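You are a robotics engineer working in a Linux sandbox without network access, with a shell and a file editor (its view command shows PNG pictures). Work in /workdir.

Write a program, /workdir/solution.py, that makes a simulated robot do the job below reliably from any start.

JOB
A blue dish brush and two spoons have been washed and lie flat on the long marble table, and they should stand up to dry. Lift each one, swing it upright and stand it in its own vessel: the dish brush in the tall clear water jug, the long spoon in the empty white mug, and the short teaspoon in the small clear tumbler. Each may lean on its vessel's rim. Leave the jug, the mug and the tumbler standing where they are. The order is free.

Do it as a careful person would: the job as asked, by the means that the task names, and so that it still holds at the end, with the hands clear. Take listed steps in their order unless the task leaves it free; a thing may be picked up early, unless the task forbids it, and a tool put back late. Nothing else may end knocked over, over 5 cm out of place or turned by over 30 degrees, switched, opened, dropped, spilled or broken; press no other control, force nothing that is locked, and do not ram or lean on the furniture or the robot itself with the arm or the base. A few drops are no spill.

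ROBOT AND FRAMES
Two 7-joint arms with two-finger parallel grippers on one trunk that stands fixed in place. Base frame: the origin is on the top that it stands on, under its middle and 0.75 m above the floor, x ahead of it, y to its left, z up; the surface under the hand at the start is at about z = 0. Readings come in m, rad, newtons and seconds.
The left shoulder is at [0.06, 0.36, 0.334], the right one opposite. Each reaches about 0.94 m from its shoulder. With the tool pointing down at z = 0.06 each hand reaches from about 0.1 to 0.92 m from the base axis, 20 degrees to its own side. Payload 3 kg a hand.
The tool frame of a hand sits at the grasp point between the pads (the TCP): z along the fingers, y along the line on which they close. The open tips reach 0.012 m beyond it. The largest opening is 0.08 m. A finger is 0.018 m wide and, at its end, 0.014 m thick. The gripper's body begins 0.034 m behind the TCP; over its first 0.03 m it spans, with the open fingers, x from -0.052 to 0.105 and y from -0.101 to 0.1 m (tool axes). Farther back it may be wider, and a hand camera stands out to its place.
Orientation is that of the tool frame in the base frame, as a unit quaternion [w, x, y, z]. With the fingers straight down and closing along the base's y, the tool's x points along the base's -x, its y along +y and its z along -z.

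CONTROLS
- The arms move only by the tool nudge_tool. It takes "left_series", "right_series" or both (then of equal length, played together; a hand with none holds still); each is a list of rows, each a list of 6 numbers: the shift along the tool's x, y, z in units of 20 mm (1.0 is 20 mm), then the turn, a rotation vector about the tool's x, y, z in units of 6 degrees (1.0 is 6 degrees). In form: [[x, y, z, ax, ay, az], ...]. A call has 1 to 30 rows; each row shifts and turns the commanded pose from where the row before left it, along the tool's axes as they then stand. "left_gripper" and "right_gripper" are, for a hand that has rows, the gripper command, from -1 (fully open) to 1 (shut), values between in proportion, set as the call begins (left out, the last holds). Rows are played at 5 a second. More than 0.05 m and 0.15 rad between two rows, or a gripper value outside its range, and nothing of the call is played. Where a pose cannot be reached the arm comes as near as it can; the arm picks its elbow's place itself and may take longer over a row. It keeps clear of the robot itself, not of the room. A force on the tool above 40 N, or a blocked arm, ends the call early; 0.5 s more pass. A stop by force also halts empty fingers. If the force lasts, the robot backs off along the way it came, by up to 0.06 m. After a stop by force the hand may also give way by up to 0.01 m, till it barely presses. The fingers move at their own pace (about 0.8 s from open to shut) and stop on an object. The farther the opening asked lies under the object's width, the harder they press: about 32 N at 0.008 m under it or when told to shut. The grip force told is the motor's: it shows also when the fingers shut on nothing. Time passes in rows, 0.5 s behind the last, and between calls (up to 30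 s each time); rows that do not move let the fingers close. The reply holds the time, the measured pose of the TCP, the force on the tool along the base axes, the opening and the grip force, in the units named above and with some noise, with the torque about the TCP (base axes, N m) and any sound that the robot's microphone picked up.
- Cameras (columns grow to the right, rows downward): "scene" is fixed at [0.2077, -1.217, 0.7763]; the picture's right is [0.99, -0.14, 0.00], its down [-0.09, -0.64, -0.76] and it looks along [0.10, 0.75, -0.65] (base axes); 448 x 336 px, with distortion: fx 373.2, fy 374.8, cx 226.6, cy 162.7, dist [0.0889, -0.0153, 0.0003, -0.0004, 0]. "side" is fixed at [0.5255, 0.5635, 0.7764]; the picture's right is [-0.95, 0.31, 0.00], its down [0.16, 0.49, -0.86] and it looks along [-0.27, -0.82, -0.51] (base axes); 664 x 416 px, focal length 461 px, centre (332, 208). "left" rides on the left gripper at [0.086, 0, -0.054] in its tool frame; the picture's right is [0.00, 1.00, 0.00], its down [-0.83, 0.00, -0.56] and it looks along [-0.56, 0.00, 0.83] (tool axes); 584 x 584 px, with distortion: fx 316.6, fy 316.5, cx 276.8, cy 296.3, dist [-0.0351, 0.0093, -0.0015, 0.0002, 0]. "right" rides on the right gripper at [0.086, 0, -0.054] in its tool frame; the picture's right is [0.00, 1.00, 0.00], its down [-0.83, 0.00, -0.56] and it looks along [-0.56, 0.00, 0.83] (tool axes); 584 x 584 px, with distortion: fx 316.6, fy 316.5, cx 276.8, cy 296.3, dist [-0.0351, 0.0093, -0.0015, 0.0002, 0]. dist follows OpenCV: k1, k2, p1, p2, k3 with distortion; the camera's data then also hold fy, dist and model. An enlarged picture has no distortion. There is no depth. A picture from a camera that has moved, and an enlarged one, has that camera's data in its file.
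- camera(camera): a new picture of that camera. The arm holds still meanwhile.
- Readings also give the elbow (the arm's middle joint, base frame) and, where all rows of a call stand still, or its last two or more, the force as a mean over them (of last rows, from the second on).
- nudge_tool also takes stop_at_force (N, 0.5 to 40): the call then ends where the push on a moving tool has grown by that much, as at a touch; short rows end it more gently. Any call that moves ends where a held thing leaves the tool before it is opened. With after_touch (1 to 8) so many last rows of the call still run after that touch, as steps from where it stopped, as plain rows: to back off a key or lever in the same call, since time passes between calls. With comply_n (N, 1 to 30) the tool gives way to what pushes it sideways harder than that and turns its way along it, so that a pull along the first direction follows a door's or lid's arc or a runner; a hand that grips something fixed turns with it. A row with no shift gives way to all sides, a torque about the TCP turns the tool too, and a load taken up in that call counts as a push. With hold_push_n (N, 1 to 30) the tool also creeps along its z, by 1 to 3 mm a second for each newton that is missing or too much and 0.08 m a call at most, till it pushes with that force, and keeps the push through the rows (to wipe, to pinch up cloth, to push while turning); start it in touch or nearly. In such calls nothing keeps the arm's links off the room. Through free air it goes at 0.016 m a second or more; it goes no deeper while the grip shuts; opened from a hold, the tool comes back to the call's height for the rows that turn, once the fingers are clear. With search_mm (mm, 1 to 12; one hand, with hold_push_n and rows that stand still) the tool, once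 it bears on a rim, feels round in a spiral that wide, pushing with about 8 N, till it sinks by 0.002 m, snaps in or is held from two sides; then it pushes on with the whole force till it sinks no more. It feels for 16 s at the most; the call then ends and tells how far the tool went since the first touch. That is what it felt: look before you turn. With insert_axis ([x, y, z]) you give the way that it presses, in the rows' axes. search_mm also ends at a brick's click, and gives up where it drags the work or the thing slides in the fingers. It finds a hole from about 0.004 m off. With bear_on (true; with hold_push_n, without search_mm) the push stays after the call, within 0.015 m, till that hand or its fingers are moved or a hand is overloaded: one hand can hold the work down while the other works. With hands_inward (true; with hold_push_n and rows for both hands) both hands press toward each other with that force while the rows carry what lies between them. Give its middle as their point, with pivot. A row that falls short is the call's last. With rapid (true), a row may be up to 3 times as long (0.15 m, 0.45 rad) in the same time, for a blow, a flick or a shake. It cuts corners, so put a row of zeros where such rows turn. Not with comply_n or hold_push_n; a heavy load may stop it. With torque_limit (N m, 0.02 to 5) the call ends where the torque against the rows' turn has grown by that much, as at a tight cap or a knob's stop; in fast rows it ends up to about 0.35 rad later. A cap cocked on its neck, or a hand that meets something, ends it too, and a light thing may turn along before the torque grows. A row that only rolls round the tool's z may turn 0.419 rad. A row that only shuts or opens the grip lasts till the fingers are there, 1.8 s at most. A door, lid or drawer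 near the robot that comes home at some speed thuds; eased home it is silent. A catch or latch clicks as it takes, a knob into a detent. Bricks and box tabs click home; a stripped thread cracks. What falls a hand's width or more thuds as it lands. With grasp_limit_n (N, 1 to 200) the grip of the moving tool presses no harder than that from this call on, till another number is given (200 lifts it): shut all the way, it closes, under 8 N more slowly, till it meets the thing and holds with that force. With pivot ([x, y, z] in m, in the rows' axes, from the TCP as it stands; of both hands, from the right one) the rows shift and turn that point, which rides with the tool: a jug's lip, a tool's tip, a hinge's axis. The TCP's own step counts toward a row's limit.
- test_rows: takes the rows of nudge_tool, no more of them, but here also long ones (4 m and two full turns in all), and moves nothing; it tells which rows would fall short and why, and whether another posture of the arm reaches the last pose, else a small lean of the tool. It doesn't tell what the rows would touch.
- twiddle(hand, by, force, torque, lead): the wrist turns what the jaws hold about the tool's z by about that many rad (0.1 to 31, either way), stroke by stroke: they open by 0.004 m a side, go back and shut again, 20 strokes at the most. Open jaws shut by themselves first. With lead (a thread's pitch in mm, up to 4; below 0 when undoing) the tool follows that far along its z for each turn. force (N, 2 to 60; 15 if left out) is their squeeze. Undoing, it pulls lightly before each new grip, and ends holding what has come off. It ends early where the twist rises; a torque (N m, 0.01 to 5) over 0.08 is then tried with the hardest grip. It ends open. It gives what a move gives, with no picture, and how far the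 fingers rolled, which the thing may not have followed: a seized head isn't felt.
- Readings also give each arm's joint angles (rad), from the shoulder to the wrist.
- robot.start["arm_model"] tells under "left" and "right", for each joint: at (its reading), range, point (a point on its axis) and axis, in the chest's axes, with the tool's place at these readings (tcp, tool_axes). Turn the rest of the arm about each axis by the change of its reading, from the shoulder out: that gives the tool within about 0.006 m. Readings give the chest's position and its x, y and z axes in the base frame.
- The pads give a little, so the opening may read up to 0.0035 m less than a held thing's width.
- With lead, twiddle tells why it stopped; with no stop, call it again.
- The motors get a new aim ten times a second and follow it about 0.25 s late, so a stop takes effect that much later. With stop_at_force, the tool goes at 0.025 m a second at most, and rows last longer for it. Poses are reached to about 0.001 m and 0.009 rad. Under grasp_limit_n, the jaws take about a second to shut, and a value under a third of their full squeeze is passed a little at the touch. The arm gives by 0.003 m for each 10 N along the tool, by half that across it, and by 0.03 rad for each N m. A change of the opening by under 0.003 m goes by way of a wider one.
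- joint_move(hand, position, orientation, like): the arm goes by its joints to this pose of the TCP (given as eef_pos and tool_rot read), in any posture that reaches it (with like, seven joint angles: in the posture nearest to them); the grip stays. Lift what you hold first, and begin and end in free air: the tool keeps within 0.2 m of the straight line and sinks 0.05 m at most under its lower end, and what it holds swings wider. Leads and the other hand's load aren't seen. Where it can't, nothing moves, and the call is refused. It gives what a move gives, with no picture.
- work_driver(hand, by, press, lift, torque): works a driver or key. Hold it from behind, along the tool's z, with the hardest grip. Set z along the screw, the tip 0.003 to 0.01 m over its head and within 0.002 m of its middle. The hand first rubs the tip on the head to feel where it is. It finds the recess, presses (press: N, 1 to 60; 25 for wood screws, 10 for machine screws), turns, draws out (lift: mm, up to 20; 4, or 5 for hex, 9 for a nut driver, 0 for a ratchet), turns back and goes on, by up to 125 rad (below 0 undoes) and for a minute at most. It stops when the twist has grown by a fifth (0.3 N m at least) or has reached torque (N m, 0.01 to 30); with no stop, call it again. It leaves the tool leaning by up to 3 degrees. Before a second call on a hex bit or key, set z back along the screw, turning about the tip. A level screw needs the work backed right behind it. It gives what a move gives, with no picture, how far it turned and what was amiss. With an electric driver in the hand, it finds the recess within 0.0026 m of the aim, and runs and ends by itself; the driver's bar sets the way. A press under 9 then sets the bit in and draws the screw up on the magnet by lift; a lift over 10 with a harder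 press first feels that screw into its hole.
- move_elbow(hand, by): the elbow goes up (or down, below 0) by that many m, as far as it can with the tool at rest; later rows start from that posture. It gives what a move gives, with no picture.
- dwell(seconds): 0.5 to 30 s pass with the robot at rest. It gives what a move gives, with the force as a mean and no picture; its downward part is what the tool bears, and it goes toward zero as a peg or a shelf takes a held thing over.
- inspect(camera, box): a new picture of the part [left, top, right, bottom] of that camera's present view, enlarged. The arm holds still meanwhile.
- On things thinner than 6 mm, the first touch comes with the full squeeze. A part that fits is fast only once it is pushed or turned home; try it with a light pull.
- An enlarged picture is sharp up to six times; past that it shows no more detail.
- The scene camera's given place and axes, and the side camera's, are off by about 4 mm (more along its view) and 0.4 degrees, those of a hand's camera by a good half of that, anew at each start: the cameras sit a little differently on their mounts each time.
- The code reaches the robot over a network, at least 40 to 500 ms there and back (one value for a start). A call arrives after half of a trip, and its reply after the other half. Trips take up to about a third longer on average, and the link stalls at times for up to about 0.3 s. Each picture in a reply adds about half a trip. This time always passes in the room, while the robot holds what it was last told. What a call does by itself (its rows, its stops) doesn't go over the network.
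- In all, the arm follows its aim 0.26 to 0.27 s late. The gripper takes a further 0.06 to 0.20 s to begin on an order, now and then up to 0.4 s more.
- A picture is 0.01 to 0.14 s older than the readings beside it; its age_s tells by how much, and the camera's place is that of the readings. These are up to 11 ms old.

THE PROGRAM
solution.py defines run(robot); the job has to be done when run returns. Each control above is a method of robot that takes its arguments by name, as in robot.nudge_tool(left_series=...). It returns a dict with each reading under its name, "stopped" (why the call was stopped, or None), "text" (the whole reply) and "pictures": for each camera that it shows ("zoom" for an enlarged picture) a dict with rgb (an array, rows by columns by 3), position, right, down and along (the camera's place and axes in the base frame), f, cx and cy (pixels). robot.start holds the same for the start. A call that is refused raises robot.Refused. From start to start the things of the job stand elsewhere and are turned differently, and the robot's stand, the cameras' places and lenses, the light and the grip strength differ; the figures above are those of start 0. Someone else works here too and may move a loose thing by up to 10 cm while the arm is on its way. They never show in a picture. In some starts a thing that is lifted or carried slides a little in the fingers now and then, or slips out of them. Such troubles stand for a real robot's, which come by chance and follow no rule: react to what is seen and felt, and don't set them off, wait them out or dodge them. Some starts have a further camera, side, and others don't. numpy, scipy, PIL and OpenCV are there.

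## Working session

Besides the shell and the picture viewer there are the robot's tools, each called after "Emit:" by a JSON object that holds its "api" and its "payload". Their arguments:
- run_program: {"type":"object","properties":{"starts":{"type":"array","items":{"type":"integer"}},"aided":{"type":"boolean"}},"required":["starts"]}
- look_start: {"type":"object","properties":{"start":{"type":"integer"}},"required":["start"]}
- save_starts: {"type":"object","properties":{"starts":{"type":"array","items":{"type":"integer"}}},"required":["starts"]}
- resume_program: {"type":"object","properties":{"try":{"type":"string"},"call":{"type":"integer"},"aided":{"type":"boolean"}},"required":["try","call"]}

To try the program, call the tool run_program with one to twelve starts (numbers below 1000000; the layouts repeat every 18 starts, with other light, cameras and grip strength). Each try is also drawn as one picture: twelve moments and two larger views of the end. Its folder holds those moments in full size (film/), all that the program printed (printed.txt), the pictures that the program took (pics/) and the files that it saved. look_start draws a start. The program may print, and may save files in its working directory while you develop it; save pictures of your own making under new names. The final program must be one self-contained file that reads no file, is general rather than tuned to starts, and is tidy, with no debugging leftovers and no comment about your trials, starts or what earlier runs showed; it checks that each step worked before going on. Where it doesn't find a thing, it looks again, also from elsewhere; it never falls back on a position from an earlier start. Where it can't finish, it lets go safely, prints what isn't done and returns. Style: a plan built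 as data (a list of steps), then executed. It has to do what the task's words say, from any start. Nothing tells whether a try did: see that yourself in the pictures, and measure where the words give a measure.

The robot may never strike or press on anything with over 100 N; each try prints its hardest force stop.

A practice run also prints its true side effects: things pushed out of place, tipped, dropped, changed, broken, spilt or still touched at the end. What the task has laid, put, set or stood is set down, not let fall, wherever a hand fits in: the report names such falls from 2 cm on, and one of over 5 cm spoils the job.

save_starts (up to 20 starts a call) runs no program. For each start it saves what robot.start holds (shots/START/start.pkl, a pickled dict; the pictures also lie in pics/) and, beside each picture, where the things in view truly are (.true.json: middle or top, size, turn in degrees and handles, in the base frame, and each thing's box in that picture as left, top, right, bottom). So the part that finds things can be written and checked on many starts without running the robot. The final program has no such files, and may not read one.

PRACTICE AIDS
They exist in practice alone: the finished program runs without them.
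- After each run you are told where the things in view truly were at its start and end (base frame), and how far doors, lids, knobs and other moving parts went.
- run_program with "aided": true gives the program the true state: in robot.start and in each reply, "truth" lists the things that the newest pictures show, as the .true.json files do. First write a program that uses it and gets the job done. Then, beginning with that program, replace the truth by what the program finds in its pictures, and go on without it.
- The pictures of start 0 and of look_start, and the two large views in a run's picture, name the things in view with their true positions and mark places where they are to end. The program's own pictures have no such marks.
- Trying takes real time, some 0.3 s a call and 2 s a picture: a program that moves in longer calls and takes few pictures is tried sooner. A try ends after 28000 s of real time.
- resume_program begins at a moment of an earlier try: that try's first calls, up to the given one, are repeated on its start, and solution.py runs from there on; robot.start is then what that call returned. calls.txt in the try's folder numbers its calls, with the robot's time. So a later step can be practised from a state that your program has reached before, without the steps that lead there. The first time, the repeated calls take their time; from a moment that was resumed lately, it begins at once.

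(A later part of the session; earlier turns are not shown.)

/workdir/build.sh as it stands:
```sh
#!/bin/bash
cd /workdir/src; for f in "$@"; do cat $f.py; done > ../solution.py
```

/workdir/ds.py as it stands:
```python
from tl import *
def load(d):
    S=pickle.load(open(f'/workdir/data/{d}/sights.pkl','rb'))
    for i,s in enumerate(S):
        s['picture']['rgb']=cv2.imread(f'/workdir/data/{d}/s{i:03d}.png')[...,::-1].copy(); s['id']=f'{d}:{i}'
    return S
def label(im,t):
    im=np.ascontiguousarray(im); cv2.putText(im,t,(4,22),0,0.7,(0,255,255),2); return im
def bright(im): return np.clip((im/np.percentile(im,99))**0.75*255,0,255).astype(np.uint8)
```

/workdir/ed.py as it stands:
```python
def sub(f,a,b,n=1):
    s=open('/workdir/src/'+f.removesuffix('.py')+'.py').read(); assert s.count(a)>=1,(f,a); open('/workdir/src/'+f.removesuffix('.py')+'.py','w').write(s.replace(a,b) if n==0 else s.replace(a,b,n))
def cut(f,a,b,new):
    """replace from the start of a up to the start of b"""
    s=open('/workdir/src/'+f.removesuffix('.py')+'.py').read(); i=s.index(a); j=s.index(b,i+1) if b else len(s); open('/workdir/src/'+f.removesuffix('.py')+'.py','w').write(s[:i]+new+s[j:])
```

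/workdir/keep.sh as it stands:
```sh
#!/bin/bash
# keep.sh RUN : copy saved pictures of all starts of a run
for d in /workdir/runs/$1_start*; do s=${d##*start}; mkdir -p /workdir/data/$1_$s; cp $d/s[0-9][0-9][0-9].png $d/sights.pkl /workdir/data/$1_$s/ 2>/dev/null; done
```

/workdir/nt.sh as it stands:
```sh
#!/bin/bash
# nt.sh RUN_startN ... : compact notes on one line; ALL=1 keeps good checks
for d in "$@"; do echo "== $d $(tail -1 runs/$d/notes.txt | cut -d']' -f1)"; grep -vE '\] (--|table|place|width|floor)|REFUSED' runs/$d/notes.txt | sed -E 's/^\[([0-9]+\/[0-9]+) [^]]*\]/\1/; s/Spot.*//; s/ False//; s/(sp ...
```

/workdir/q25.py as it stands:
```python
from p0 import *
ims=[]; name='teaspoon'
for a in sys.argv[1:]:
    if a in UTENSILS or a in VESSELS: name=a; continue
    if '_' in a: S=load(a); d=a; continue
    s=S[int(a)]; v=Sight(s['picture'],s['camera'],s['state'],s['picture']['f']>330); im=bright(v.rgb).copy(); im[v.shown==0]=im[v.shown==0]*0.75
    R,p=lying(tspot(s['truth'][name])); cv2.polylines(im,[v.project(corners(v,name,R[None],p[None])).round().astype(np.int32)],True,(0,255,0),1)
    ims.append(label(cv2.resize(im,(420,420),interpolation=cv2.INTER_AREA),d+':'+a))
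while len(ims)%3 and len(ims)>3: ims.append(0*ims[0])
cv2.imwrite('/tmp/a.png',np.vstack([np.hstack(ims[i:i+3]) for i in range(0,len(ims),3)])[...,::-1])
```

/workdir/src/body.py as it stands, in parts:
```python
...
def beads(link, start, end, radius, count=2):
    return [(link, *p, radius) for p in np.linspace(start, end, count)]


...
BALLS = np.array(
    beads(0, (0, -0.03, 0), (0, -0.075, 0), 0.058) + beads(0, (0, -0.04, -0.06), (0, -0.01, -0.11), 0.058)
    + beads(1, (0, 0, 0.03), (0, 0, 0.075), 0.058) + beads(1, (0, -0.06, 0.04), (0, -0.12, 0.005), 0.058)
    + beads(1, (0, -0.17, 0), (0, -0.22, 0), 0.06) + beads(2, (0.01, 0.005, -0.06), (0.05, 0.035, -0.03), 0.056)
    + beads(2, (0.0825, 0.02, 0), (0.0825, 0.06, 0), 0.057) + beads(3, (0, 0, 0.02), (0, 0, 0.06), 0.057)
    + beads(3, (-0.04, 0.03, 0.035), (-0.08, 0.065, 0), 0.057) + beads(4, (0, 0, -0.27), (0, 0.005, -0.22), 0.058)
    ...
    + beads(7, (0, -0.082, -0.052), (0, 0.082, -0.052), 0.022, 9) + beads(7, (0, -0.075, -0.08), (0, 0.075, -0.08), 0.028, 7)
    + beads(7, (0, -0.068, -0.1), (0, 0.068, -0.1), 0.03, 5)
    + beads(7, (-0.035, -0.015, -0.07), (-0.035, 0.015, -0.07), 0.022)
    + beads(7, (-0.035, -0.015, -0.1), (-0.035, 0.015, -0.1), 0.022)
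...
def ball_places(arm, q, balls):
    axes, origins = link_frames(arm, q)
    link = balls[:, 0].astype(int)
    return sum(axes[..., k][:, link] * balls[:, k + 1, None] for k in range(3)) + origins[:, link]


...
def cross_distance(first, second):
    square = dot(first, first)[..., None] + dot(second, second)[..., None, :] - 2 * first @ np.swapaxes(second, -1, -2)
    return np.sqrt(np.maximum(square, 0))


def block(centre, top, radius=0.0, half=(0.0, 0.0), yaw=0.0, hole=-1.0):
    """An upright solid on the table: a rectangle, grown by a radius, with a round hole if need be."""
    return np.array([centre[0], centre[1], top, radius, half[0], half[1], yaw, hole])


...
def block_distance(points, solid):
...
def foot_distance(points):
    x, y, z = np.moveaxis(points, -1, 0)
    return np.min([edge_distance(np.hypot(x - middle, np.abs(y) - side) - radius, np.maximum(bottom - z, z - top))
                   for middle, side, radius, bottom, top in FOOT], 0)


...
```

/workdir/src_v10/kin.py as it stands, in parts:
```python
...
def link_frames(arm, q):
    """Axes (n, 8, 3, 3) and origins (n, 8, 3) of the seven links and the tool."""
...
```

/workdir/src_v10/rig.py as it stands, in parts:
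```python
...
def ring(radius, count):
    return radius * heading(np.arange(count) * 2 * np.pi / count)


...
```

```bash
cd /workdir; ./keep.sh 037; W=100 N=40 ./nt.sh 037_start30{0,1,2,3,4,5,6,7,8} | sed -E 's/[0-9]+\/[0-9]+ seat [^|]* (\.[7-9][0-9]*|1\.[0-9]*) \[[^|]*\|//g'
```

```text
== 037_start300 [253/56 563s 964M
47/15 guess tsp .23 .20 e 92 -231 -155 lie 180/0|52/16 guess tsp .24 .20 e 90 -229 -157 lie 180/0|60/19 close tspZ .58 1.15 e -1 -3 1|60/19 drag left tsp 3.80 [-0.12 -0.19  .04] [-0.69 -0.21 -0.68] [0.14 .06 .   ]|76/22 close tspZ .46 .69 e -3 5 -4|80/22 touch -0.00|82/22 dragged [ .14  .06 -0.   ] -0.00 None|86/23 lift left tsp (0.0, .03, .78, 1.0, .0) 2.22|91/23 TEST left hand would fall short: row 2, 3, 4, 5, 6 (row 2: the arm would meet the robot's body|91/23 !! the left hand cannot follow its way|92/23 lift left tsp (1.2, .01, .78, 1.0, .0) 4.10|115/29 seat tsp 2 .69 [ 11.  40. 274.  -1.] e 3 1 0|130/32 stands tsp 466|130/32 shift right spoon (2.5, .03, .34, 1.0, -0.20) skim |154/35 lift right spoon (0.0, .06, .78, 1.0, .0) .80|181/42 close mug .69 1.23 e -8 5|191/44 stands spoon 1125|191/44 shift right brush (0.7, .11, -0.34, -1.0, .0) skim |210/47 lift right brush (0.0, .02, .78, 1.0, .0) 2.86|253/56 stands brush 223|
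== 037_start301 [276/54 562s 251M
59/17 lift right tsp (1.2, .01, .78, 1.0, .0) 3.86|80/20 STOP nudge_tool in row 10 the held thing left the tool|80/20 !! the tsp slipped out of the fingers|83/21 lift right tsp (0.83, .03, .87, 1.0, .0) 4.16|131/30 stands tsp 544|131/30 shift left spoon (0.45, .09, -0.17, 1.0, .0) skim |156/33 lift right spoon (0.0, .06, .78, 1.0, .0) 3.58|179/35 STOP nudge_tool in row 3 the force on the tool passed its limit at 40 N (the readings are fro|201/38 close mug .62 .48 e 1 0|219/42 stands spoon 836|219/42 shift right brush (2.12, .05, .78, 1.0, .0) skim |238/45 lift right brush (0.0, .02, .78, 1.0, .0) 2.19|266/52 close jug .85 .41 e 4 2 -165|276/54 stands brush 146|
== 037_start302 [226/49 509s 249M
48/16 shift right tsp (1.1, .07, -0.34, -1.0, .0) skim |54/17 close tsp .55 1.5 e -0 2 2|65/19 close tsp .58 1.5 e 1 -2 2|65/19 lift right tsp (0.0, .03, .78, 1.0, .0) 1.88|110/28 stands tsp 556|110/28 shift left spoon (0.2, .09, .0, 1.0, .0) skim |133/31 lift right spoon (0.0, .06, .78, 1.0, .0) 1.51|163/36 close mug .55 .50 e -1 -0|166/37 seat spoon 2 .67 [58. 44. -1. -0.] e 3 -0 -1|171/38 close mug .60 1.17 e -2 3|181/40 stands spoon 928|181/40 lift right brush (0.0, .02, .78, 1.0, .0) 2.89|226/49 stands brush 190|
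== 037_start303 [351/63 663s 263M
53/16 shift left tsp (0.2, .06, .0, 1.0, .0) skim |75/19 lift right tsp (0.0, .03, .78, 1.0, .0) 1.39|94/21 !! the tsp is not where it was|96/21 guess tsp .65 1 e -66 2 2|114/24 shift left tsp (0.1, .05, -0.0, -1.0, .0) skim |130/25 close tsp .57 1.5 e 0 -0 0|134/26 close tsp .49 1.31 e 4 -1 1|140/27 lift right tsp (0.0, .03, .78, 1.0, .0) 2.37|187/36 stands tsp 518|187/36 shift left spoon (0.45, .09, .17, -1.0, .0) skim |214/39 close spoon .77 1.5 e 8 -0 -1|214/39 lift right spoon (0.0, .06, .78, 1.0, .0) 2.51|247/45 seat spoon 2 .67 [64. 44. -1.  .] e 2 -0 -2|262/48 stands spoon 728|262/48 shift right brush (0.85, .13, -0.17, 1.0, .0) skim |278/50 close brush .61 1.31 e -4 -3 -0|284/51 shift right brush (0.75, .07, -0.17, -1.0, .0) skim |304/54 lift right brush (0.0, .02, .78, 1.0, .0) 2.75|351/63 stands brush 356|
== 037_start304 [361/77 656s 249M
49/15 close spoon .98 1.30 e -10 1 0|53/17 lift right tsp (0.0, .03, .78, 1.0, .0) 2.36|64/20 close tsp .79 1.5 e -9 2 -1|67/20 !! the fingers came down on something beside the tsp|69/20 guess tsp .65 1 e -9 2 -1|72/22 lift right tsp (0.0, .03, .78, 1.0, .0) 5.04|88/25 !! the fingers came down on something beside the tsp|95/27 lift right tsp (0.0, .03, .78, 1.0, .0) 7.06|122/30 !! the fingers came down on something beside the tsp|127/32 lift right tsp (1.6, .02, .68, 1.0, .0) 8.22|142/35 !! the fingers came down on something beside the tsp|144/35 shift left spoon (1.5, .03, .34, 1.0, .0) skim |167/38 lift right spoon (0.0, .06, .78, 1.0, .0) 2.89|195/43 close mug .58 .38 e 4 2|198/44 seat spoon 2 .67 [59. 43. -2. -0.] e 1 -0 -2|203/45 close mug .70 1.17 e 8 7|211/46 doubt jug .22 .92|213/47 stands spoon 694|232/53 shift right tsp (1.85, .01, .17, 1.0, .0) skim |246/54 close tsp .86 1.42 e -8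 2 -0|256/56 lift right tsp (0.0, .03, .78, 1.0, .0) 4.33|298/65 stands tsp 544|298/65 shift right brush (0.6, .09, .34, 1.0, .0) skim |318/68 lift right brush (0.0, .02, .78, 1.0, .0) 2.71|361/77 stands brush 403|
== 037_start305 [286/57 580s 250M
50/17 shift left tsp (0.35, .05, .17, -1.0, .0) skim |64/18 close tsp .47 1.5 e 3 0 -1|68/19 close tsp .47 1.16 e 4 -1 0|74/20 close tsp .55 1.5 e 4 1 -2|74/20 lift right tsp (0.0, .03, .78, 1.0, .0) 2.56|123/29 stands tsp 235|123/29 shift left spoon (0.1, .07, .0, 1.0, .0) skim |145/32 lift right spoon (0.0, .06, .78, 1.0, .0) 1.59|178/37 close mug .58 .43 e -0 -3|181/38 seat spoon 2 .59 [ 65.  38. 181.   1.] e 8 -0 -2|196/41 stands spoon 645|196/41 shift right brush (0.1, .09, -0.0, -1.0, .0) skim |220/44 lift right brush (0.0, .02, .78, 1.0, .0) 3.65|242/47 STOP nudge_tool in row 9 the held thing left the tool|242/47 !! the brush slipped out of the fingers|246/48 lift right brush (0.0, .02, .78, 1.0, .0) 1.67|286/57 stands brush 203|
== 037_start306 [258/52 565s 260M
54/16 shift left tsp (0.1, .05, .0, 1.0, .0) skim |76/19 lift right tsp (0.0, .03, .78, 1.0, .0) 3.43|127/28 stands tsp 473|127/28 shift right spoon (0.1, .07, .0, 1.0, .0) skim |147/31 lift right spoon (0.0, .06, .78, 1.0, .0) 1.38|187/40 stands spoon 698|187/40 shift right brush (0.7, .11, .34, 1.0, .0) skim |208/43 lift right brush (0.0, .02, .78, 1.0, .0) 3.77|248/50 close jug .77 .41 e -0 -2 -39|258/52 stands brush 265|
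== 037_start307 [341/72 678s 1160M
57/17 drag left tsp 7.13 [ .16 -0.28  .01] [-0.26 -0.79 -0.55] [0.02 .02 .   ]|81/21 touch .00|82/21 dragged [ .02  .02 -0.   ] -0.00 None|89/23 drag left tsp 5.95 [ .14 -0.20  .03] [-0.77   .16 -0.61] [-0.02  .02  .   ]|104/27 touch .0|105/27 dragged [-0.02  .02 -0.   ] -0.00 None|111/29 shift left tsp (4.1, .01, .34, -1.0, .41) skim |126/31 !! the fingers did not shut on the tsp|128/31 guess tsp .65 1 e -10 -5 -27|139/34 shift left tsp (2.42, .01, .57, 1.0, .0) skim |156/38 lift right tsp (0.6, .02, .78, 1.0, .0) 3.50|210/48 stands tsp 347|210/48 shift right spoon (0.35, .07, .17, 1.0, .0) skim |233/51 lift right spoon (0.0, .06, .78, 1.0, .0) 3.02|282/60 stands spoon 512|282/60 shift right brush (0.35, .09, -0.17, -1.0, .0) skim |300/63 lift right brush (0.0, .02, .78, 1.0, .0) 2.28|341/72 stands brush 248|
== 037_start308 [376/77 767s 695M
52/15 guess tsp .67 2.96 e -333 446 62|57/17 close tspZ -0.13 1.11 e -334 445 64|66/18 guess tsp .53 1.00 e -223 -163 145|71/20 close tspZ .48 1.00 e -282 -117 147|82/23 drag left tsp 8.13 [-0.14  .41  .04] [-0.19 -0.86 -0.46] [0.06 .14 .   ]|100/27 touch -0.00|102/27 dragged [ .06  .14 -0.   ] -0.00 None|106/29 !! the tsp is better left till there is more room|107/29 shift left spoon (1.25, .03, -0.17, -1.0, .0) skim |118/30 close spoon .55 1.26 e 0 -2 -0|128/32 close spoon .52 1.5 e 3 -2 1|128/32 shift left spoon (1.22, .07, .78, 1.0, .0) skim |147/34 close spoon .62 1.16 e -6 1 -0|153/35 close spoon .63 1.26 e -8 -1 -0|153/35 lift left spoon (0.0, .06, .78, 1.0, .0) 1.72|173/40 close mug .52 .57 e 0 -1|191/44 stands spoon 1022|191/44 shift left tsp (1.32, .06, -0.78, -1.0, .0) skim |223/47 shift left tsp (1.22, .05, .78, 1.0, .0) skim |241/50 guess tsp .65 1 e -33 -11 -13|247/53 lift left tsp (0.0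, .03, .78, 1.0, .0) 1.54|254/54 close tsp .53 1.5 e -1 2 -1|289/62 stands tsp 621|289/62 !! the brush is better left till there is more room|290/62 shift left brush (0.92, .09, .57, 1.0, .0) HIGH |320/65 shift left brush (2.12, .05, .78, 1.0, .0) skim |334/68 lift left brush (0.0, .02, .78, 1.0, .0) 2.00|376/77 doubt mug .21 .92|376/77 stands brush 237|
```

```bash
cd /workdir; python3 rl.py 037_start304 63 69 teaspoon -q | cut -c1-200; python3 rl.py 037_start304 85 88 | cut -c1-200;  python3 rl.py 037_start304 119 122 | cut -c1-200; python3 rl.py 037_start301 174 184 spoon -q | cut -c1-200; python3 q25.py 037_304 teaspoon 20 25 35 037_301 spoon 34 35 36
```

```text
63 nudge_ r rows 4 g None f None t 101.2 p [ 0.236 -0.394  0.066] w 0.0322 ff 0.0 F [0.6, 1.1, 0.6] q [-1.8, -1.19, 1.82, 2.76, 1.14, 1.73, -0.68]
       teaspoon [0.208, -0.373, 0.007] yaw 143.0 tilt 0 {'foot_top_z': [0.0, 0.014]}
64 camera r 
       teaspoon [0.208, -0.373, 0.007] yaw 143.0 tilt 0 {'foot_top_z': [0.0, 0.014]}
65 nudge_ r rows 10 g None f 4 t 104.6 p [ 0.242 -0.398  0.035] w 0.0322 ff 0.1 F [0.2, -1.1, 0.5] q [-1.88, -1.22, 1.93, 2.72, 1.22, 1.7, -0.68]
       teaspoon [0.208, -0.373, 0.007] yaw 143.0 tilt 0 {'foot_top_z': [0.0, 0.014]}
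66 nudge_ r rows 4 g None f 3 t 105.9 p [ 0.243 -0.398  0.031] w 0.0322 ff 0.0 F [-1.0, 0.3, 0.5] q [-1.89, -1.22, 1.95, 2.71, 1.23, 1.69, -0.68] STOP stopped in row 3 (right hand): the force on the t
       teaspoon [0.208, -0.373, 0.007] yaw 143.0 tilt 0 {'foot_top_z': [0.0, 0.014]}
67 nudge_ r rows 3 g None f 3 t 106.9 p [ 0.243 -0.398  0.03 ] w 0.0322 ff 0.0 F [-1.4, 1.0, -0.5] q [-1.89, -1.21, 1.95, 2.71, 1.23, 1.69, -0.68] STOP stopped in row 2 (right hand): the force on the 
       teaspoon [0.208, -0.373, 0.007] yaw 143.0 tilt 0 {'foot_top_z': [0.0, 0.014]}
68 nudge_ r rows 3 g -0.1499999999999999 f None t 108.4 p [ 0.243 -0.398  0.03 ] w 0.0461 ff 0.0 F [0.3, -0.5, 0.2] q [-1.9, -1.21, 1.95, 2.71, 1.24, 1.69, -0.67]
       teaspoon [0.208, -0.373, 0.007] yaw 143.0 tilt 0 {'foot_top_z': [0.0, 0.014]}
69 nudge_ r rows 11 g None f None t 111.2 p [ 0.241 -0.399  0.134] w 0.0461 ff 0.0 F [-1.0, 0.0, 0.3] q [-1.72, -1.17, 1.57, 2.78, 0.95, 1.84, -0.64]
       teaspoon [0.208, -0.373, 0.007] yaw 143.0 tilt 0 {'foot_top_z': [0.0, 0.014]}
85 camera r 
86 nudge_ r rows 9 g None f 4 t 134.0 p [ 0.238 -0.398  0.036] w 0.0323 ff 0.1 F [-0.4, 0.7, 0.3] q 
87 nudge_ r rows 4 g None f 3 t 135.3 p [ 0.238 -0.398  0.03 ] w 0.0323 ff 0.0 F [-0.5, 0.5, 0.2] q  STOP stopped in row 3 (right hand): the force on the tool changed by as muc
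88 nudge_ r rows 3 g None f 3 t 136.3 p [ 0.238 -0.398  0.029] w 0.0323 ff 0.1 F [-0.7, 0.3, 0.1] q  STOP stopped in row 2 (right hand): the force on the tool changed by as muc
119 camera r 
120 nudge_ r rows 8 g None f 4 t 186.8 p [ 0.241 -0.396  0.036] w 0.0323 ff 0.1 F [-0.1, -0.2, 0.2] q 
121 nudge_ r rows 4 g None f 3 t 188.2 p [ 0.242 -0.396  0.028] w 0.0323 ff 0.0 F [0.7, -0.3, 0.7] q  STOP stopped in row 4 (right hand): the force on the tool changed by as muc
122 nudge_ r rows 2 g None f 3 t 189.2 p [ 0.242 -0.397  0.029] w 0.0323 ff 0.0 F [-0.1, 1.1, 1.5] q  STOP stopped in row 2 (right hand): the force on the tool changed by as muc
174 camera r 
       spoon [0.209, -0.07, 0.009] yaw 109.0 tilt 17 {'foot_top_z': [-0.006, 0.024]}
175 nudge_ r rows 6 g None f None t 279.6 p [ 0.22  -0.102  0.065] w 0.0366 ff 0.1 F [0.0, 0.9, 0.3] q [-0.71, 0.75, 1.31, 2.8, 2.04, 0.06, -0.32]
       spoon [0.209, -0.07, 0.009] yaw 109.0 tilt 17 {'foot_top_z': [-0.006, 0.024]}
176 camera r 
       spoon [0.209, -0.07, 0.009] yaw 109.0 tilt 17 {'foot_top_z': [-0.006, 0.024]}
177 nudge_ r rows 9 g None f 4 t 282.7 p [ 0.223 -0.102  0.035] w 0.0366 ff 0.0 F [0.2, -0.3, 0.5] q [-0.55, 0.73, 1.12, 2.75, 2.05, 0.15, -0.39]
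       spoon [0.209, -0.07, 0.009] yaw 109.0 tilt 17 {'foot_top_z': [-0.006, 0.024]}
178 nudge_ r rows 4 g None f 3 t 284.2 p [ 0.222 -0.102  0.017] w 0.0366 ff 0.0 F [0.8, -0.1, 0.5] q [-0.46, 0.74, 1.01, 2.72, 2.08, 0.2, -0.44]
       spoon [0.209, -0.07, 0.009] yaw 109.0 tilt 17 {'foot_top_z': [-0.006, 0.024]}
179 nudge_ r rows 3 g None f 3 t 285.8 p [ 0.222 -0.102  0.015] w 0.0366 ff 0.1 F [-0.3, -0.7, 1.0] q [-0.44, 0.74, 1.0, 2.72, 2.08, 0.2, -0.45] STOP stopped in row 3 (right hand): the force on the to
       spoon [0.209, -0.07, 0.009] yaw 109.0 tilt 17 {'foot_top_z': [-0.006, 0.024]}
180 camera r 
       spoon [0.209, -0.07, 0.009] yaw 109.0 tilt 17 {'foot_top_z': [-0.006, 0.024]}
181 nudge_ r rows 3 g 1.0 f None t 288.4 p [ 0.222 -0.102  0.015] w 0.0084 ff 42.4 F [1.1, 0.0, -0.2] q [-0.44, 0.74, 1.0, 2.72, 2.08, 0.2, -0.45]
       spoon [0.21, -0.069, 0.009] yaw 111.0 tilt 15 {'foot_top_z': [-0.005, 0.023]}
182 nudge_ r rows 14 g None f None t 291.9 p [ 0.222 -0.103  0.168] w 0.0085 ff 43.2 F [0.7, 0.4, 0.0] q [-1.03, 1.08, 1.77, 2.82, 2.15, -0.4, -0.3]
       spoon [0.21, -0.07, 0.161] yaw 111.0 tilt 16 {'foot_top_z': [0.147, 0.176]}
183 camera r 
       spoon [0.21, -0.07, 0.161] yaw 111.0 tilt 16 {'foot_top_z': [0.147, 0.175]}
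184 joint_ r t 297.4 p [ 0.275 -0.066  0.182] w 0.0085 ff 42.8 F [0.7, -0.1, -0.9] q [-1.07, 0.98, 1.81, 2.83, 1.82, -0.17, -0.5]
       spoon [0.257, -0.036, 0.176] yaw 126.0 tilt 15 {'foot_top_z': [0.16, 0.192]}
```

View /tmp/a.png

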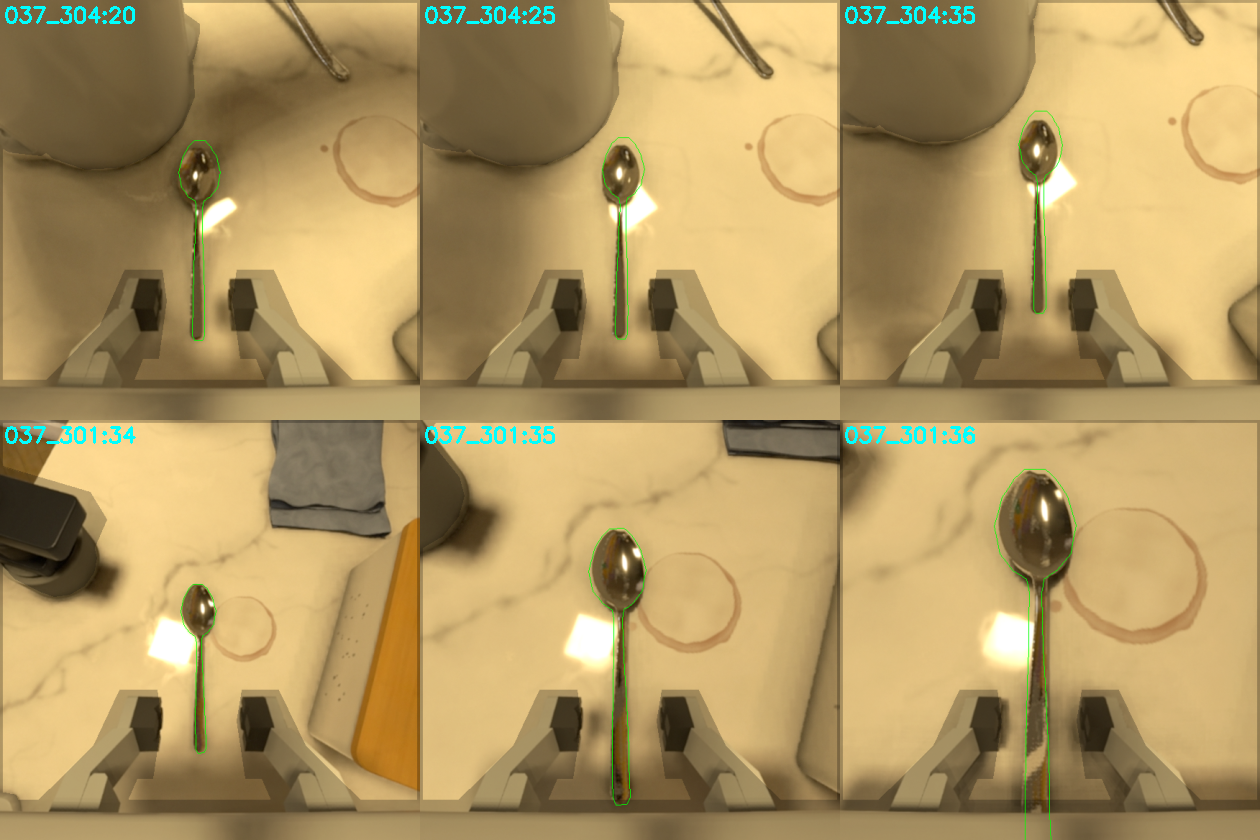

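```bash
cd /workdir; for s in 300 301 302 303 304 305 306 307 308; do grep "] table" runs/037_start$s/notes.txt | sed 's/array//g; s/^[^]]*]//' ; done; python3 - <<'E'
import json
for l in open('/workdir/runs/037_start304/log.jsonl'):
    r=json.loads(l)
    if r['n'] in (66,67,87,88,121,122,141,142) and 'right_eef_pos' in r.get('reply',{}): print(r['n'],r['reply']['right_eef_pos'],r['reply']['right_ft_torque'],r['reply']['stopped'])
seen=set()
for l in open('/workdir/runs/037_start304/log.jsonl'):
    for t in json.loads(l).get('reply',{}).get('truth',[]):
        if 'tissue' in t['name'] or 'lid' in t['name']:
            k=json.dumps({a:b for a,b in t.items() if a in('name','centre','size','yaw')})
            if k not in seen: seen.add(k); print(k)
E
```

```text
 table [ 0.29 -0.07  0.  ] [([0.297, 0.043, 0.115, 0.065, 1.571]), ([ 0.126, -0.024,  0.113,  0.065,  1.523])]
 table [0.29 0.02 0.  ] [([0.298, 0.054, 0.067, 0.114, 0.059]), ([ 0.125, -0.015,  0.114,  0.066,  1.529])]
 table [0.29 0.12 0.  ] [([0.301, 0.055, 0.066, 0.114, 0.034]), ([ 0.128, -0.015,  0.113,  0.065,  1.571])]
 table [ 0.29 -0.08  0.  ] [([0.297, 0.055, 0.113, 0.065, 1.571]), ([ 0.122, -0.014,  0.115,  0.066,  1.518])]
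 table [ 0.29 -0.18  0.  ] [([0.298, 0.056, 0.068, 0.116, 0.045]), ([ 0.126, -0.014,  0.115,  0.065,  1.518])]
 table [ 0.29 -0.08  0.  ] [([0.298, 0.054, 0.068, 0.114, 0.033]), ([ 0.123, -0.015,  0.113,  0.065,  1.571])]
 table [ 0.29 -0.08  0.  ] [([0.302, 0.053, 0.069, 0.115, 0.05 ]), ([ 0.126, -0.017,  0.115,  0.066,  1.515])]
 table [ 0.28 -0.17  0.  ] [([0.31 , 0.045, 0.066, 0.114, 0.033]), ([ 0.135, -0.025,  0.115,  0.066,  1.512])]
 table [-0.18 -0.02  0.  ] [([ 0.122, -0.028,  0.115,  0.065,  1.571]), ([0.295, 0.043, 0.066, 0.115, 0.034])]
66 [0.2428, -0.3978, 0.0306] [-0.06, -0.01, 0.01] stopped in row 3 (right hand): the force on the tool changed by as much as was asked; the commanded pose now lies on the row's line, as far along as the tool got
67 [0.2429, -0.3979, 0.0304] [-0.06, -0.05, -0.04] stopped in row 2 (right hand): the force on the tool changed by as much as was asked; the commanded pose now lies on the row's line, as far along as the tool got
87 [0.2378, -0.3979, 0.0296] [0.04, 0.01, -0.02] stopped in row 3 (right hand): the force on the tool changed by as much as was asked; the commanded pose now lies on the row's line, as far along as the tool got
88 [0.2377, -0.3979, 0.0291] [-0.01, 0.0, -0.01] stopped in row 2 (right hand): the force on the tool changed by as much as was asked; the commanded pose now lies on the row's line, as far along as the tool got
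121 [0.2418, -0.3963, 0.0281] [0.01, -0.05, 0.0] stopped in row 4 (right hand): the force on the tool changed by as much as was asked; the commanded pose now lies on the row's line, as far along as the tool got
122 [0.242, -0.3965, 0.0286] [-0.23, -0.1, 0.05] stopped in row 2 (right hand): the force on the tool changed by as much as was asked; the commanded pose now lies on the row's line, as far along as the tool got
141 [0.2456, -0.403, 0.0195] [-0.01, 0.02, 0.02] stopped in row 4 (right hand): the force on the tool changed by as much as was asked; the commanded pose now lies on the row's line, as far along as the tool got
142 [0.2456, -0.4031, 0.0191] [-0.08, -0.04, -0.01] stopped in row 1 (right hand): the force on the tool changed by as much as was asked; the commanded pose now lies on the row's line, as far along as the tool got
{"name": "bamboo lid", "centre": [0.41, -0.2, 0.085], "size": [0.226, 0.126, 0.013], "yaw": -93.0}
{"name": "tissue", "centre": [0.407, -0.2, 0.068]}
{"name": "tissue box", "centre": [0.41, -0.2, 0.041], "size": [0.222, 0.123, 0.082], "yaw": -93.0}
{"name": "bamboo lid", "centre": [0.585, -0.13, 0.085], "size": [0.226, 0.126, 0.013], "yaw": -88.0}
{"name": "tissue box", "centre": [0.585, -0.13, 0.041], "size": [0.222, 0.123, 0.082], "yaw": -88.0}
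{"name": "tissue refill pack", "centre": [0.57, 0.12, 0.025]}
```

```bash
cd /workdir; cat > q42.py <<'E'
from p0 import *
import json
for l in open('/workdir/runs/037_start304/log.jsonl'):
    r=json.loads(l)
    if r['n'] in (67,88,122,142) and 'reply' in r:
        q=r['reply']['right_joint angles']; P=ball_places('right',q,BALLS)[0]
        for n,s in dict(true=block((.41,-.2),.0915,0,(.113,.063),np.radians(-93)),mine=block((.416,-.194),.094,0,(.115,.065),1.518),tumbler=block((.301,-.557),.092,.04),jug=block((.394,-.803),.21,.061)).items():
            g=block_distance(P,s)-BALLS[:,4]; k=g.argmin(); print(r['n'],n,g[k].round(4),BALLS[k].round(3),P[k].round(3))
        g=foot_distance(P)-BALLS[:,4]+(BALLS[:,0]<2); print('foot',g.min().round(3))
E
python3 q42.py
```

```text
67 true 0.0278 [ 7.     0.     0.082 -0.052  0.022] [ 0.322 -0.356  0.067]
67 mine 0.0331 [ 7.     0.     0.082 -0.052  0.022] [ 0.322 -0.356  0.067]
67 tumbler 0.0075 [ 7.     0.    -0.068 -0.1    0.03 ] [ 0.257 -0.495  0.102]
67 jug 0.1878 [5.    0.088 0.04  0.    0.05 ] [ 0.381 -0.504  0.206]
foot 0.059
88 true 0.029 [ 7.     0.     0.082 -0.052  0.022] [ 0.316 -0.354  0.065]
88 mine 0.0345 [ 7.     0.     0.082 -0.052  0.022] [ 0.316 -0.354  0.065]
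88 tumbler 0.0084 [ 7.     0.    -0.068 -0.1    0.03 ] [ 0.255 -0.495  0.1  ]
88 jug 0.1789 [5.    0.    0.    0.005 0.053] [ 0.287 -0.531  0.204]
foot 0.053
122 true 0.0265 [ 7.     0.     0.082 -0.052  0.022] [ 0.321 -0.354  0.065]
122 mine 0.0318 [ 7.     0.     0.082 -0.052  0.022] [ 0.321 -0.354  0.065]
122 tumbler 0.0082 [ 7.     0.    -0.068 -0.1    0.03 ] [ 0.257 -0.493  0.099]
122 jug 0.1903 [5.    0.088 0.04  0.    0.05 ] [ 0.381 -0.502  0.203]
foot 0.057
142 true 0.03 [ 7.     0.     0.082 -0.052  0.022] [ 0.321 -0.358  0.059]
142 mine 0.0353 [ 7.     0.     0.082 -0.052  0.022] [ 0.321 -0.358  0.059]
142 tumbler 0.0072 [ 7.     0.    -0.068 -0.1    0.03 ] [ 0.255 -0.495  0.097]
142 jug 0.1868 [5.    0.    0.    0.005 0.053] [ 0.278 -0.526  0.205]
foot 0.052
```

```bash
cd /workdir; cat > q42.py <<'E'
from p0 import *
import json
rim=np.array([.301,-.557,.092])+ring(.04,120)
for l in open('/workdir/runs/037_start304/log.jsonl'):
    r=json.loads(l)
    if r['n'] in (67,88,122,142) and 'reply' in r:
        q=r['reply']['right_joint angles']; P=ball_places('right',q,BALLS)[0]; A,O=link_frames('right',q)
        g=cross_distance(rim,P)-BALLS[:,4]
        for link in (4,5,6,7):
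            gg=g[:,BALLS[:,0]==link].min(1); k=gg.argmin(); print(r['n'],link,gg[k].round(4),((rim[k]-O[0,link])@A[0,link]).round(3), ((rim[[k-8,(k+8)%120]]-O[0,link])@A[0,link]).round(3).tolist() if link==7 else '')
E
python3 q42.py; grep -n "tumbler" runs/037_start304/notes.txt | head -5; ls /workdir/*.py | tr '\n' ' ' | sed 's/\/workdir\///g' | cut -c1-1500
```

```text
67 4 0.1257 [ 0.086 -0.007  0.152] 
67 5 0.0419 [ 0.163 -0.065  0.004] 
67 6 0.0234 [0.043 0.056 0.077] 
67 7 0.0075 [-0.031 -0.079 -0.118] [[-0.037, -0.064, -0.123], [-0.03, -0.096, -0.117]]
88 4 0.084 [ 0.074 -0.065  0.06 ] 
88 5 0.0405 [ 0.073 -0.061  0.074] 
88 6 0.0239 [0.042 0.057 0.075] 
88 7 0.0084 [-0.031 -0.079 -0.12 ] [[-0.037, -0.064, -0.126], [-0.03, -0.095, -0.119]]
122 4 0.1254 [ 0.089 -0.007  0.15 ] 
122 5 0.0409 [ 0.164 -0.062  0.005] 
122 6 0.0244 [0.043 0.058 0.075] 
122 7 0.0082 [-0.03 -0.08 -0.12] [[-0.036, -0.066, -0.125], [-0.029, -0.097, -0.119]]
142 4 0.0845 [ 0.071 -0.064  0.066] 
142 5 0.0436 [ 0.072 -0.069  0.073] 
142 6 0.0232 [0.043 0.056 0.079] 
142 7 0.0072 [-0.031 -0.078 -0.119] [[-0.037, -0.063, -0.124], [-0.03, -0.094, -0.118]]
4:[34/11 61s 206M] guess tumbler 0.823 3.939 e -2 3
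5:[37/12 66s 209M] close tumbler False 0.828 1.218 e -1 3
76:[280/61 502s 249M] close tumbler False 0.9 0.702 e 3 -4
78:[288/63 514s 249M] close tumbler False 0.91 1.106 e 5 -5
an10.py an11.py an12.py an13.py an14.py an15.py an16.py an17.py an18.py an19.py an20.py an21.py an22.py an23.py an24.py an25.py an26.py an27.py an28.py an29.py an30.py an31.py an32.py an33.py an34.py an4.py an5.py an6.py an7.py an8.py an9.py draw.py ds.py e1.py e_.py ed.py errs.py final.py fromlog.py lay.py mock.py p0.py p1.py p10.py p11.py p12.py p13.py p13b.py p14.py p15.py p15b.py p16.py p17.py p17b.py p18.py p19.py p2.py p20.py p21.py p22.py p22b.py p23.py p24.py p25.py p26.py p27.py p28.py p29.py p3.py p30.py p31.py p32.py p33.py p34.py p35.py p35b.py p4.py p5.py p6.py p7.py p8.py p9.py q1.py q10.py q11.py q12.py q13.py q14.py q15.py q16.py q17.py q18.py q19.py q2.py q20.py q21.py q22.py q23.py q24.py q25.py q26.py q27.py q28.py q29.py q3.py q30.py q31.py q32.py q33.py q34.py q35.py q36.py q37.py q38.py q39.py q4.py q40.py q41.py q42.py q5.py q6.py q7.py q8.py q9.py rl.py solution.py tl.py v1.py v2.py v3.py 
```

```bash
cd /workdir; cat > e_.py <<'E'
from ed import *
sub('body',"""    + beads(7, (0, -0.068, -0.1), (0, 0.068, -0.1), 0.03, 5)
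""","""    + beads(7, (0, -0.068, -0.1), (0, 0.068, -0.1), 0.03, 5) + beads(7, (-0.018, -0.08, -0.11), (-0.018, 0.08, -0.11), 0.017)
""")
E
python3 e_.py; ./build.sh kin cam body rig things plan room sight shapes eyes dev job main
```

```text
(no output)
```

Emit:
{"api": "run_program", "payload": {"starts": [309,310,311,312,313,314,315,316,317], "aided": true}}

```text
start 309: the program ran to its end; ended at 603 s after 387 calls; force stops 0; side effects: none; picture: runs/038_start309/film.png
truly, at the start (base frame, m): dish brush middle [0.243, -0.19, 0.02], turned 19.0 degrees; water jug middle [0.383, -0.389, 0.105], turned 1.0 degrees; spoon middle [0.148, 0.179, 0.009], turned 113.0 degrees; mug middle [0.598, -0.259, 0.048], turned 163.0 degrees; teaspoon middle [0.05, -0.136, 0.007], turned 90.0 degrees; tumbler middle [0.268, -0.014, 0.046], turned -67.0 degrees
truly, at the end (base frame, m): dish brush middle [0.386, -0.41, 0.129], turned 140.0 degrees; water jug middle [0.383, -0.389, 0.105], turned 1.0 degrees; spoon middle [0.62, -0.29, 0.083], turned 103.0 degrees; mug middle [0.598, -0.259, 0.048], turned 163.0 degrees; teaspoon middle [0.255, -0.015, 0.067], turned 13.0 degrees; tumbler middle [0.268, -0.014, 0.046], turned -67.0 degrees
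The teaspoon stands in the tumbler.
The spoon stands in the mug.
The dish brush stands in the water jug.

start 310: the program ran to its end; ended at 464 s after 297 calls; force stops 0; side effects: none; picture: runs/038_start310/film.png
truly, at the start (base frame, m): dish brush middle [0.287, -0.19, 0.02], turned 81.0 degrees; water jug middle [0.592, -0.351, 0.105], turned 174.0 degrees; spoon middle [0.042, 0.146, 0.009], turned -33.0 degrees; mug middle [0.59, -0.071, 0.048], turned -101.0 degrees; teaspoon middle [0.162, -0.035, 0.007], turned 105.0 degrees; tumbler middle [0.351, 0.031, 0.046], turned -54.0 degrees
truly, at the end (base frame, m): dish brush middle [0.59, -0.363, 0.125], turned 24.0 degrees; water jug middle [0.592, -0.351, 0.105], turned 174.0 degrees; spoon middle [0.595, -0.026, 0.083], turned -101.0 degrees; mug middle [0.59, -0.071, 0.048], turned -101.0 degrees; teaspoon middle [0.339, 0.026, 0.067], turned 25.0 degrees; tumbler middle [0.351, 0.031, 0.046], turned -54.0 degrees
The teaspoon stands in the tumbler.
The spoon stands in the mug.
The dish brush stands in the water jug.

start 311: the program ran to its end; ended at 481 s after 306 calls; force stops 0; side effects: none; picture: runs/038_start311/film.png
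truly, at the start (base frame, m): dish brush middle [0.247, -0.348, 0.02], turned -116.0 degrees; water jug middle [0.537, -0.422, 0.105], turned -44.0 degrees; spoon middle [0.109, 0.131, 0.009], turned 74.0 degrees; mug middle [0.426, -0.222, 0.048], turned 174.0 degrees; teaspoon middle [0.242, -0.133, 0.007], turned 113.0 degrees; tumbler middle [0.47, -0.083, 0.046], turned -79.0 degrees; bamboo lid middle [0.41, 0.1, 0.085], turned -93.0 degrees; tissue middle [0.407, 0.1, 0.068]; bamboo lid middle [0.585, 0.17, 0.085], turned -88.0 degrees; tissue box middle [0.41, 0.1, 0.041], turned -93.0 degrees
truly, at the end (base frame, m): dish brush middle [0.518, -0.361, 0.125], turned 71.0 degrees; water jug middle [0.546, -0.352, 0.105], turned -42.0 degrees; spoon middle [0.457, -0.201, 0.083], turned -117.0 degrees; mug middle [0.426, -0.222, 0.048], turned 174.0 degrees; teaspoon middle [0.46, -0.075, 0.067], turned -38.0 degrees; tumbler middle [0.47, -0.083, 0.046], turned -79.0 degrees
The teaspoon stands in the tumbler.
The spoon stands in the mug.
The dish brush stands in the water jug.

start 312: the program ran to its end; ended at 548 s after 277 calls; force stops 0; side effects: none; picture: runs/038_start312/film.png
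truly, at the start (base frame, m): dish brush middle [0.227, -0.58, 0.02], turned -11.0 degrees; water jug middle [0.55, -0.779, 0.105], turned -155.0 degrees; spoon middle [0.231, -0.183, 0.009], turned 142.0 degrees; mug middle [0.603, -0.595, 0.048], turned 48.0 degrees; teaspoon middle [-0.065, -0.462, 0.007], turned 81.0 degrees; tumbler middle [0.413, -0.441, 0.046], turned -122.0 degrees; bamboo lid middle [0.585, -0.13, 0.085], turned -88.0 degrees; bamboo lid middle [0.41, -0.2, 0.085], turned -93.0 degrees; tissue middle [0.406, -0.2, 0.068]
truly, at the end (base frame, m): dish brush middle [0.553, -0.748, 0.126], turned -45.0 degrees; water jug middle [0.55, -0.779, 0.105], turned -155.0 degrees; spoon middle [0.616, -0.599, 0.083], turned -167.0 degrees; mug middle [0.603, -0.595, 0.048], turned 48.0 degrees; teaspoon middle [0.401, -0.437, 0.067], turned -22.0 degrees; tumbler middle [0.413, -0.441, 0.046], turned -122.0 degrees
The teaspoon stands in the tumbler.
The spoon stands in the mug.
The dish brush stands in the water jug.

start 313: the program ran to its end; ended at 323 s after 218 calls; force stops 0; side effects: none; picture: runs/038_start313/film.png
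truly, at the start (base frame, m): dish brush middle [0.254, -0.601, 0.02], turned 39.0 degrees; water jug middle [0.606, -0.579, 0.105], turned 180.0 degrees; spoon middle [0.073, -0.224, 0.009], turned 144.0 degrees; mug middle [0.505, -0.31, 0.048], turned -51.0 degrees; teaspoon middle [0.164, -0.022, 0.007], turned -89.0 degrees; tumbler middle [0.594, -0.144, 0.046], turned 27.0 degrees; bamboo lid middle [0.41, 0.0, 0.085], turned -93.0 degrees; tissue middle [0.407, 0.0, 0.068]; bamboo lid middle [0.585, 0.07, 0.085], turned -88.0 degrees; tissue box middle [0.41, 0.0, 0.041], turned -93.0 degrees
truly, at the end (base frame, m): dish brush middle [0.607, -0.595, 0.126], turned 40.0 degrees; water jug middle [0.606, -0.579, 0.105], turned 180.0 degrees; spoon middle [0.472, -0.316, 0.099], turned 60.0 degrees; mug middle [0.505, -0.31, 0.048], turned -51.0 degrees; teaspoon middle [0.606, -0.139, 0.067], turned -158.0 degrees; tumbler middle [0.594, -0.144, 0.046], turned 27.0 degrees
The teaspoon stands in the tumbler.
The spoon stands in the mug.
The dish brush stands in the water jug.

start 314: the program ran to its end; ended at 488 s after 266 calls; force stops 0; side effects: none; picture: runs/038_start314/film.png
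truly, at the start (base frame, m): dish brush middle [0.268, -0.431, 0.02], turned -127.0 degrees; water jug middle [0.596, -0.489, 0.105], turned -163.0 degrees; spoon middle [0.223, 0.139, 0.009], turned 38.0 degrees; mug middle [0.623, -0.108, 0.048], turned -178.0 degrees; teaspoon middle [0.083, -0.155, 0.007], turned 178.0 degrees; tumbler middle [0.278, -0.196, 0.046], turned -80.0 degrees; bamboo lid middle [0.41, 0.1, 0.085], turned -93.0 degrees; tissue middle [0.407, 0.1, 0.068]; bamboo lid middle [0.585, 0.17, 0.085], turned -88.0 degrees; tissue box middle [0.41, 0.1, 0.041], turned -93.0 degrees
truly, at the end (base frame, m): dish brush middle [0.595, -0.476, 0.125], turned -11.0 degrees; water jug middle [0.596, -0.489, 0.105], turned -163.0 degrees; spoon middle [0.626, -0.073, 0.095], turned -72.0 degrees; mug middle [0.623, -0.107, 0.048], turned -178.0 degrees; teaspoon middle [0.283, -0.199, 0.082], turned 157.0 degrees; tumbler middle [0.278, -0.196, 0.046], turned -80.0 degrees
The teaspoon stands in the tumbler.
The spoon stands in the mug.
The dish brush stands in the water jug.

start 315: the program ran to its end; ended at 753 s after 415 calls; force stops 0; side effects: none; picture: runs/038_start315/film.png
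truly, at the start (base frame, m): dish brush middle [-0.132, 0.705, 0.02], turned 21.0 degrees; water jug middle [-0.535, 0.703, 0.105], turned -15.0 degrees; spoon middle [-0.005, 0.185, 0.009], turned 33.0 degrees; mug middle [-0.586, 0.548, 0.048], turned 94.0 degrees; teaspoon middle [-0.044, 0.425, 0.007], turned 77.0 degrees; tumbler middle [-0.28, 0.503, 0.046], turned 178.0 degrees
truly, at the end (base frame, m): dish brush middle [-0.535, 0.701, 0.125], turned 149.0 degrees; water jug middle [-0.535, 0.703, 0.105], turned -15.0 degrees; spoon middle [-0.599, 0.507, 0.083], turned 59.0 degrees; mug middle [-0.586, 0.548, 0.048], turned 94.0 degrees; teaspoon middle [-0.268, 0.508, 0.067], turned -150.0 degrees; tumbler middle [-0.28, 0.503, 0.046], turned 178.0 degrees
The teaspoon stands in the tumbler.
The spoon stands in the mug.
The dish brush stands in the water jug.

start 316: the program ran to its end; ended at 648 s after 373 calls; force stops 1, the hardest at 40 N; side effects: none; picture: runs/038_start316/film.png
truly, at the start (base frame, m): dish brush middle [-0.019, -0.167, 0.02], turned -4.0 degrees; water jug middle [0.325, -0.279, 0.105], turned 178.0 degrees; spoon middle [0.009, 0.201, 0.009], turned 76.0 degrees; mug middle [0.523, -0.223, 0.048], turned 12.0 degrees; teaspoon middle [-0.112, 0.09, 0.007], turned 136.0 degrees; tumbler middle [0.289, -0.103, 0.046], turned -105.0 degrees; bamboo lid middle [0.485, 0.27, 0.085], turned -88.0 degrees; bamboo lid middle [0.31, 0.2, 0.085], turned -93.0 degrees; tissue middle [0.307, 0.2, 0.068]
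truly, at the end (base frame, m): dish brush middle [0.374, -0.294, 0.125], turned 153.0 degrees; water jug middle [0.325, -0.279, 0.105], turned 178.0 degrees; spoon middle [0.484, -0.243, 0.083], turned 41.0 degrees; mug middle [0.523, -0.223, 0.048], turned 12.0 degrees; teaspoon middle [0.282, -0.114, 0.067], turned 63.0 degrees; tumbler middle [0.289, -0.103, 0.046], turned -105.0 degrees; bamboo lid middle [0.485, 0.27, 0.085], turned -88.0 degrees
The teaspoon stands in the tumbler.
The spoon stands in the mug.
The dish brush stands in the water jug.

start 317: the program ran to its end; ended at 486 s after 263 calls; force stops 0; side effects: none; picture: runs/038_start317/film.png
truly, at the start (base frame, m): dish brush middle [-0.011, 0.722, 0.02], turned 19.0 degrees; water jug middle [-0.341, 0.799, 0.105], turned -81.0 degrees; spoon middle [-0.158, 0.26, 0.009], turned -163.0 degrees; mug middle [-0.534, 0.381, 0.048], turned -71.0 degrees; teaspoon middle [-0.053, 0.499, 0.007], turned -132.0 degrees; tumbler middle [-0.314, 0.519, 0.046], turned -6.0 degrees
truly, at the end (base frame, m): dish brush middle [-0.305, 0.773, 0.125], turned -125.0 degrees; water jug middle [-0.314, 0.728, 0.105], turned -80.0 degrees; spoon middle [-0.542, 0.424, 0.083], turned -90.0 degrees; mug middle [-0.534, 0.381, 0.048], turned -71.0 degrees; teaspoon middle [-0.302, 0.514, 0.067], turned 151.0 degrees; tumbler middle [-0.314, 0.519, 0.046], turned -6.0 degrees
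The teaspoon stands in the tumbler.
The spoon stands in the mug.
The dish brush stands in the water jug.
```

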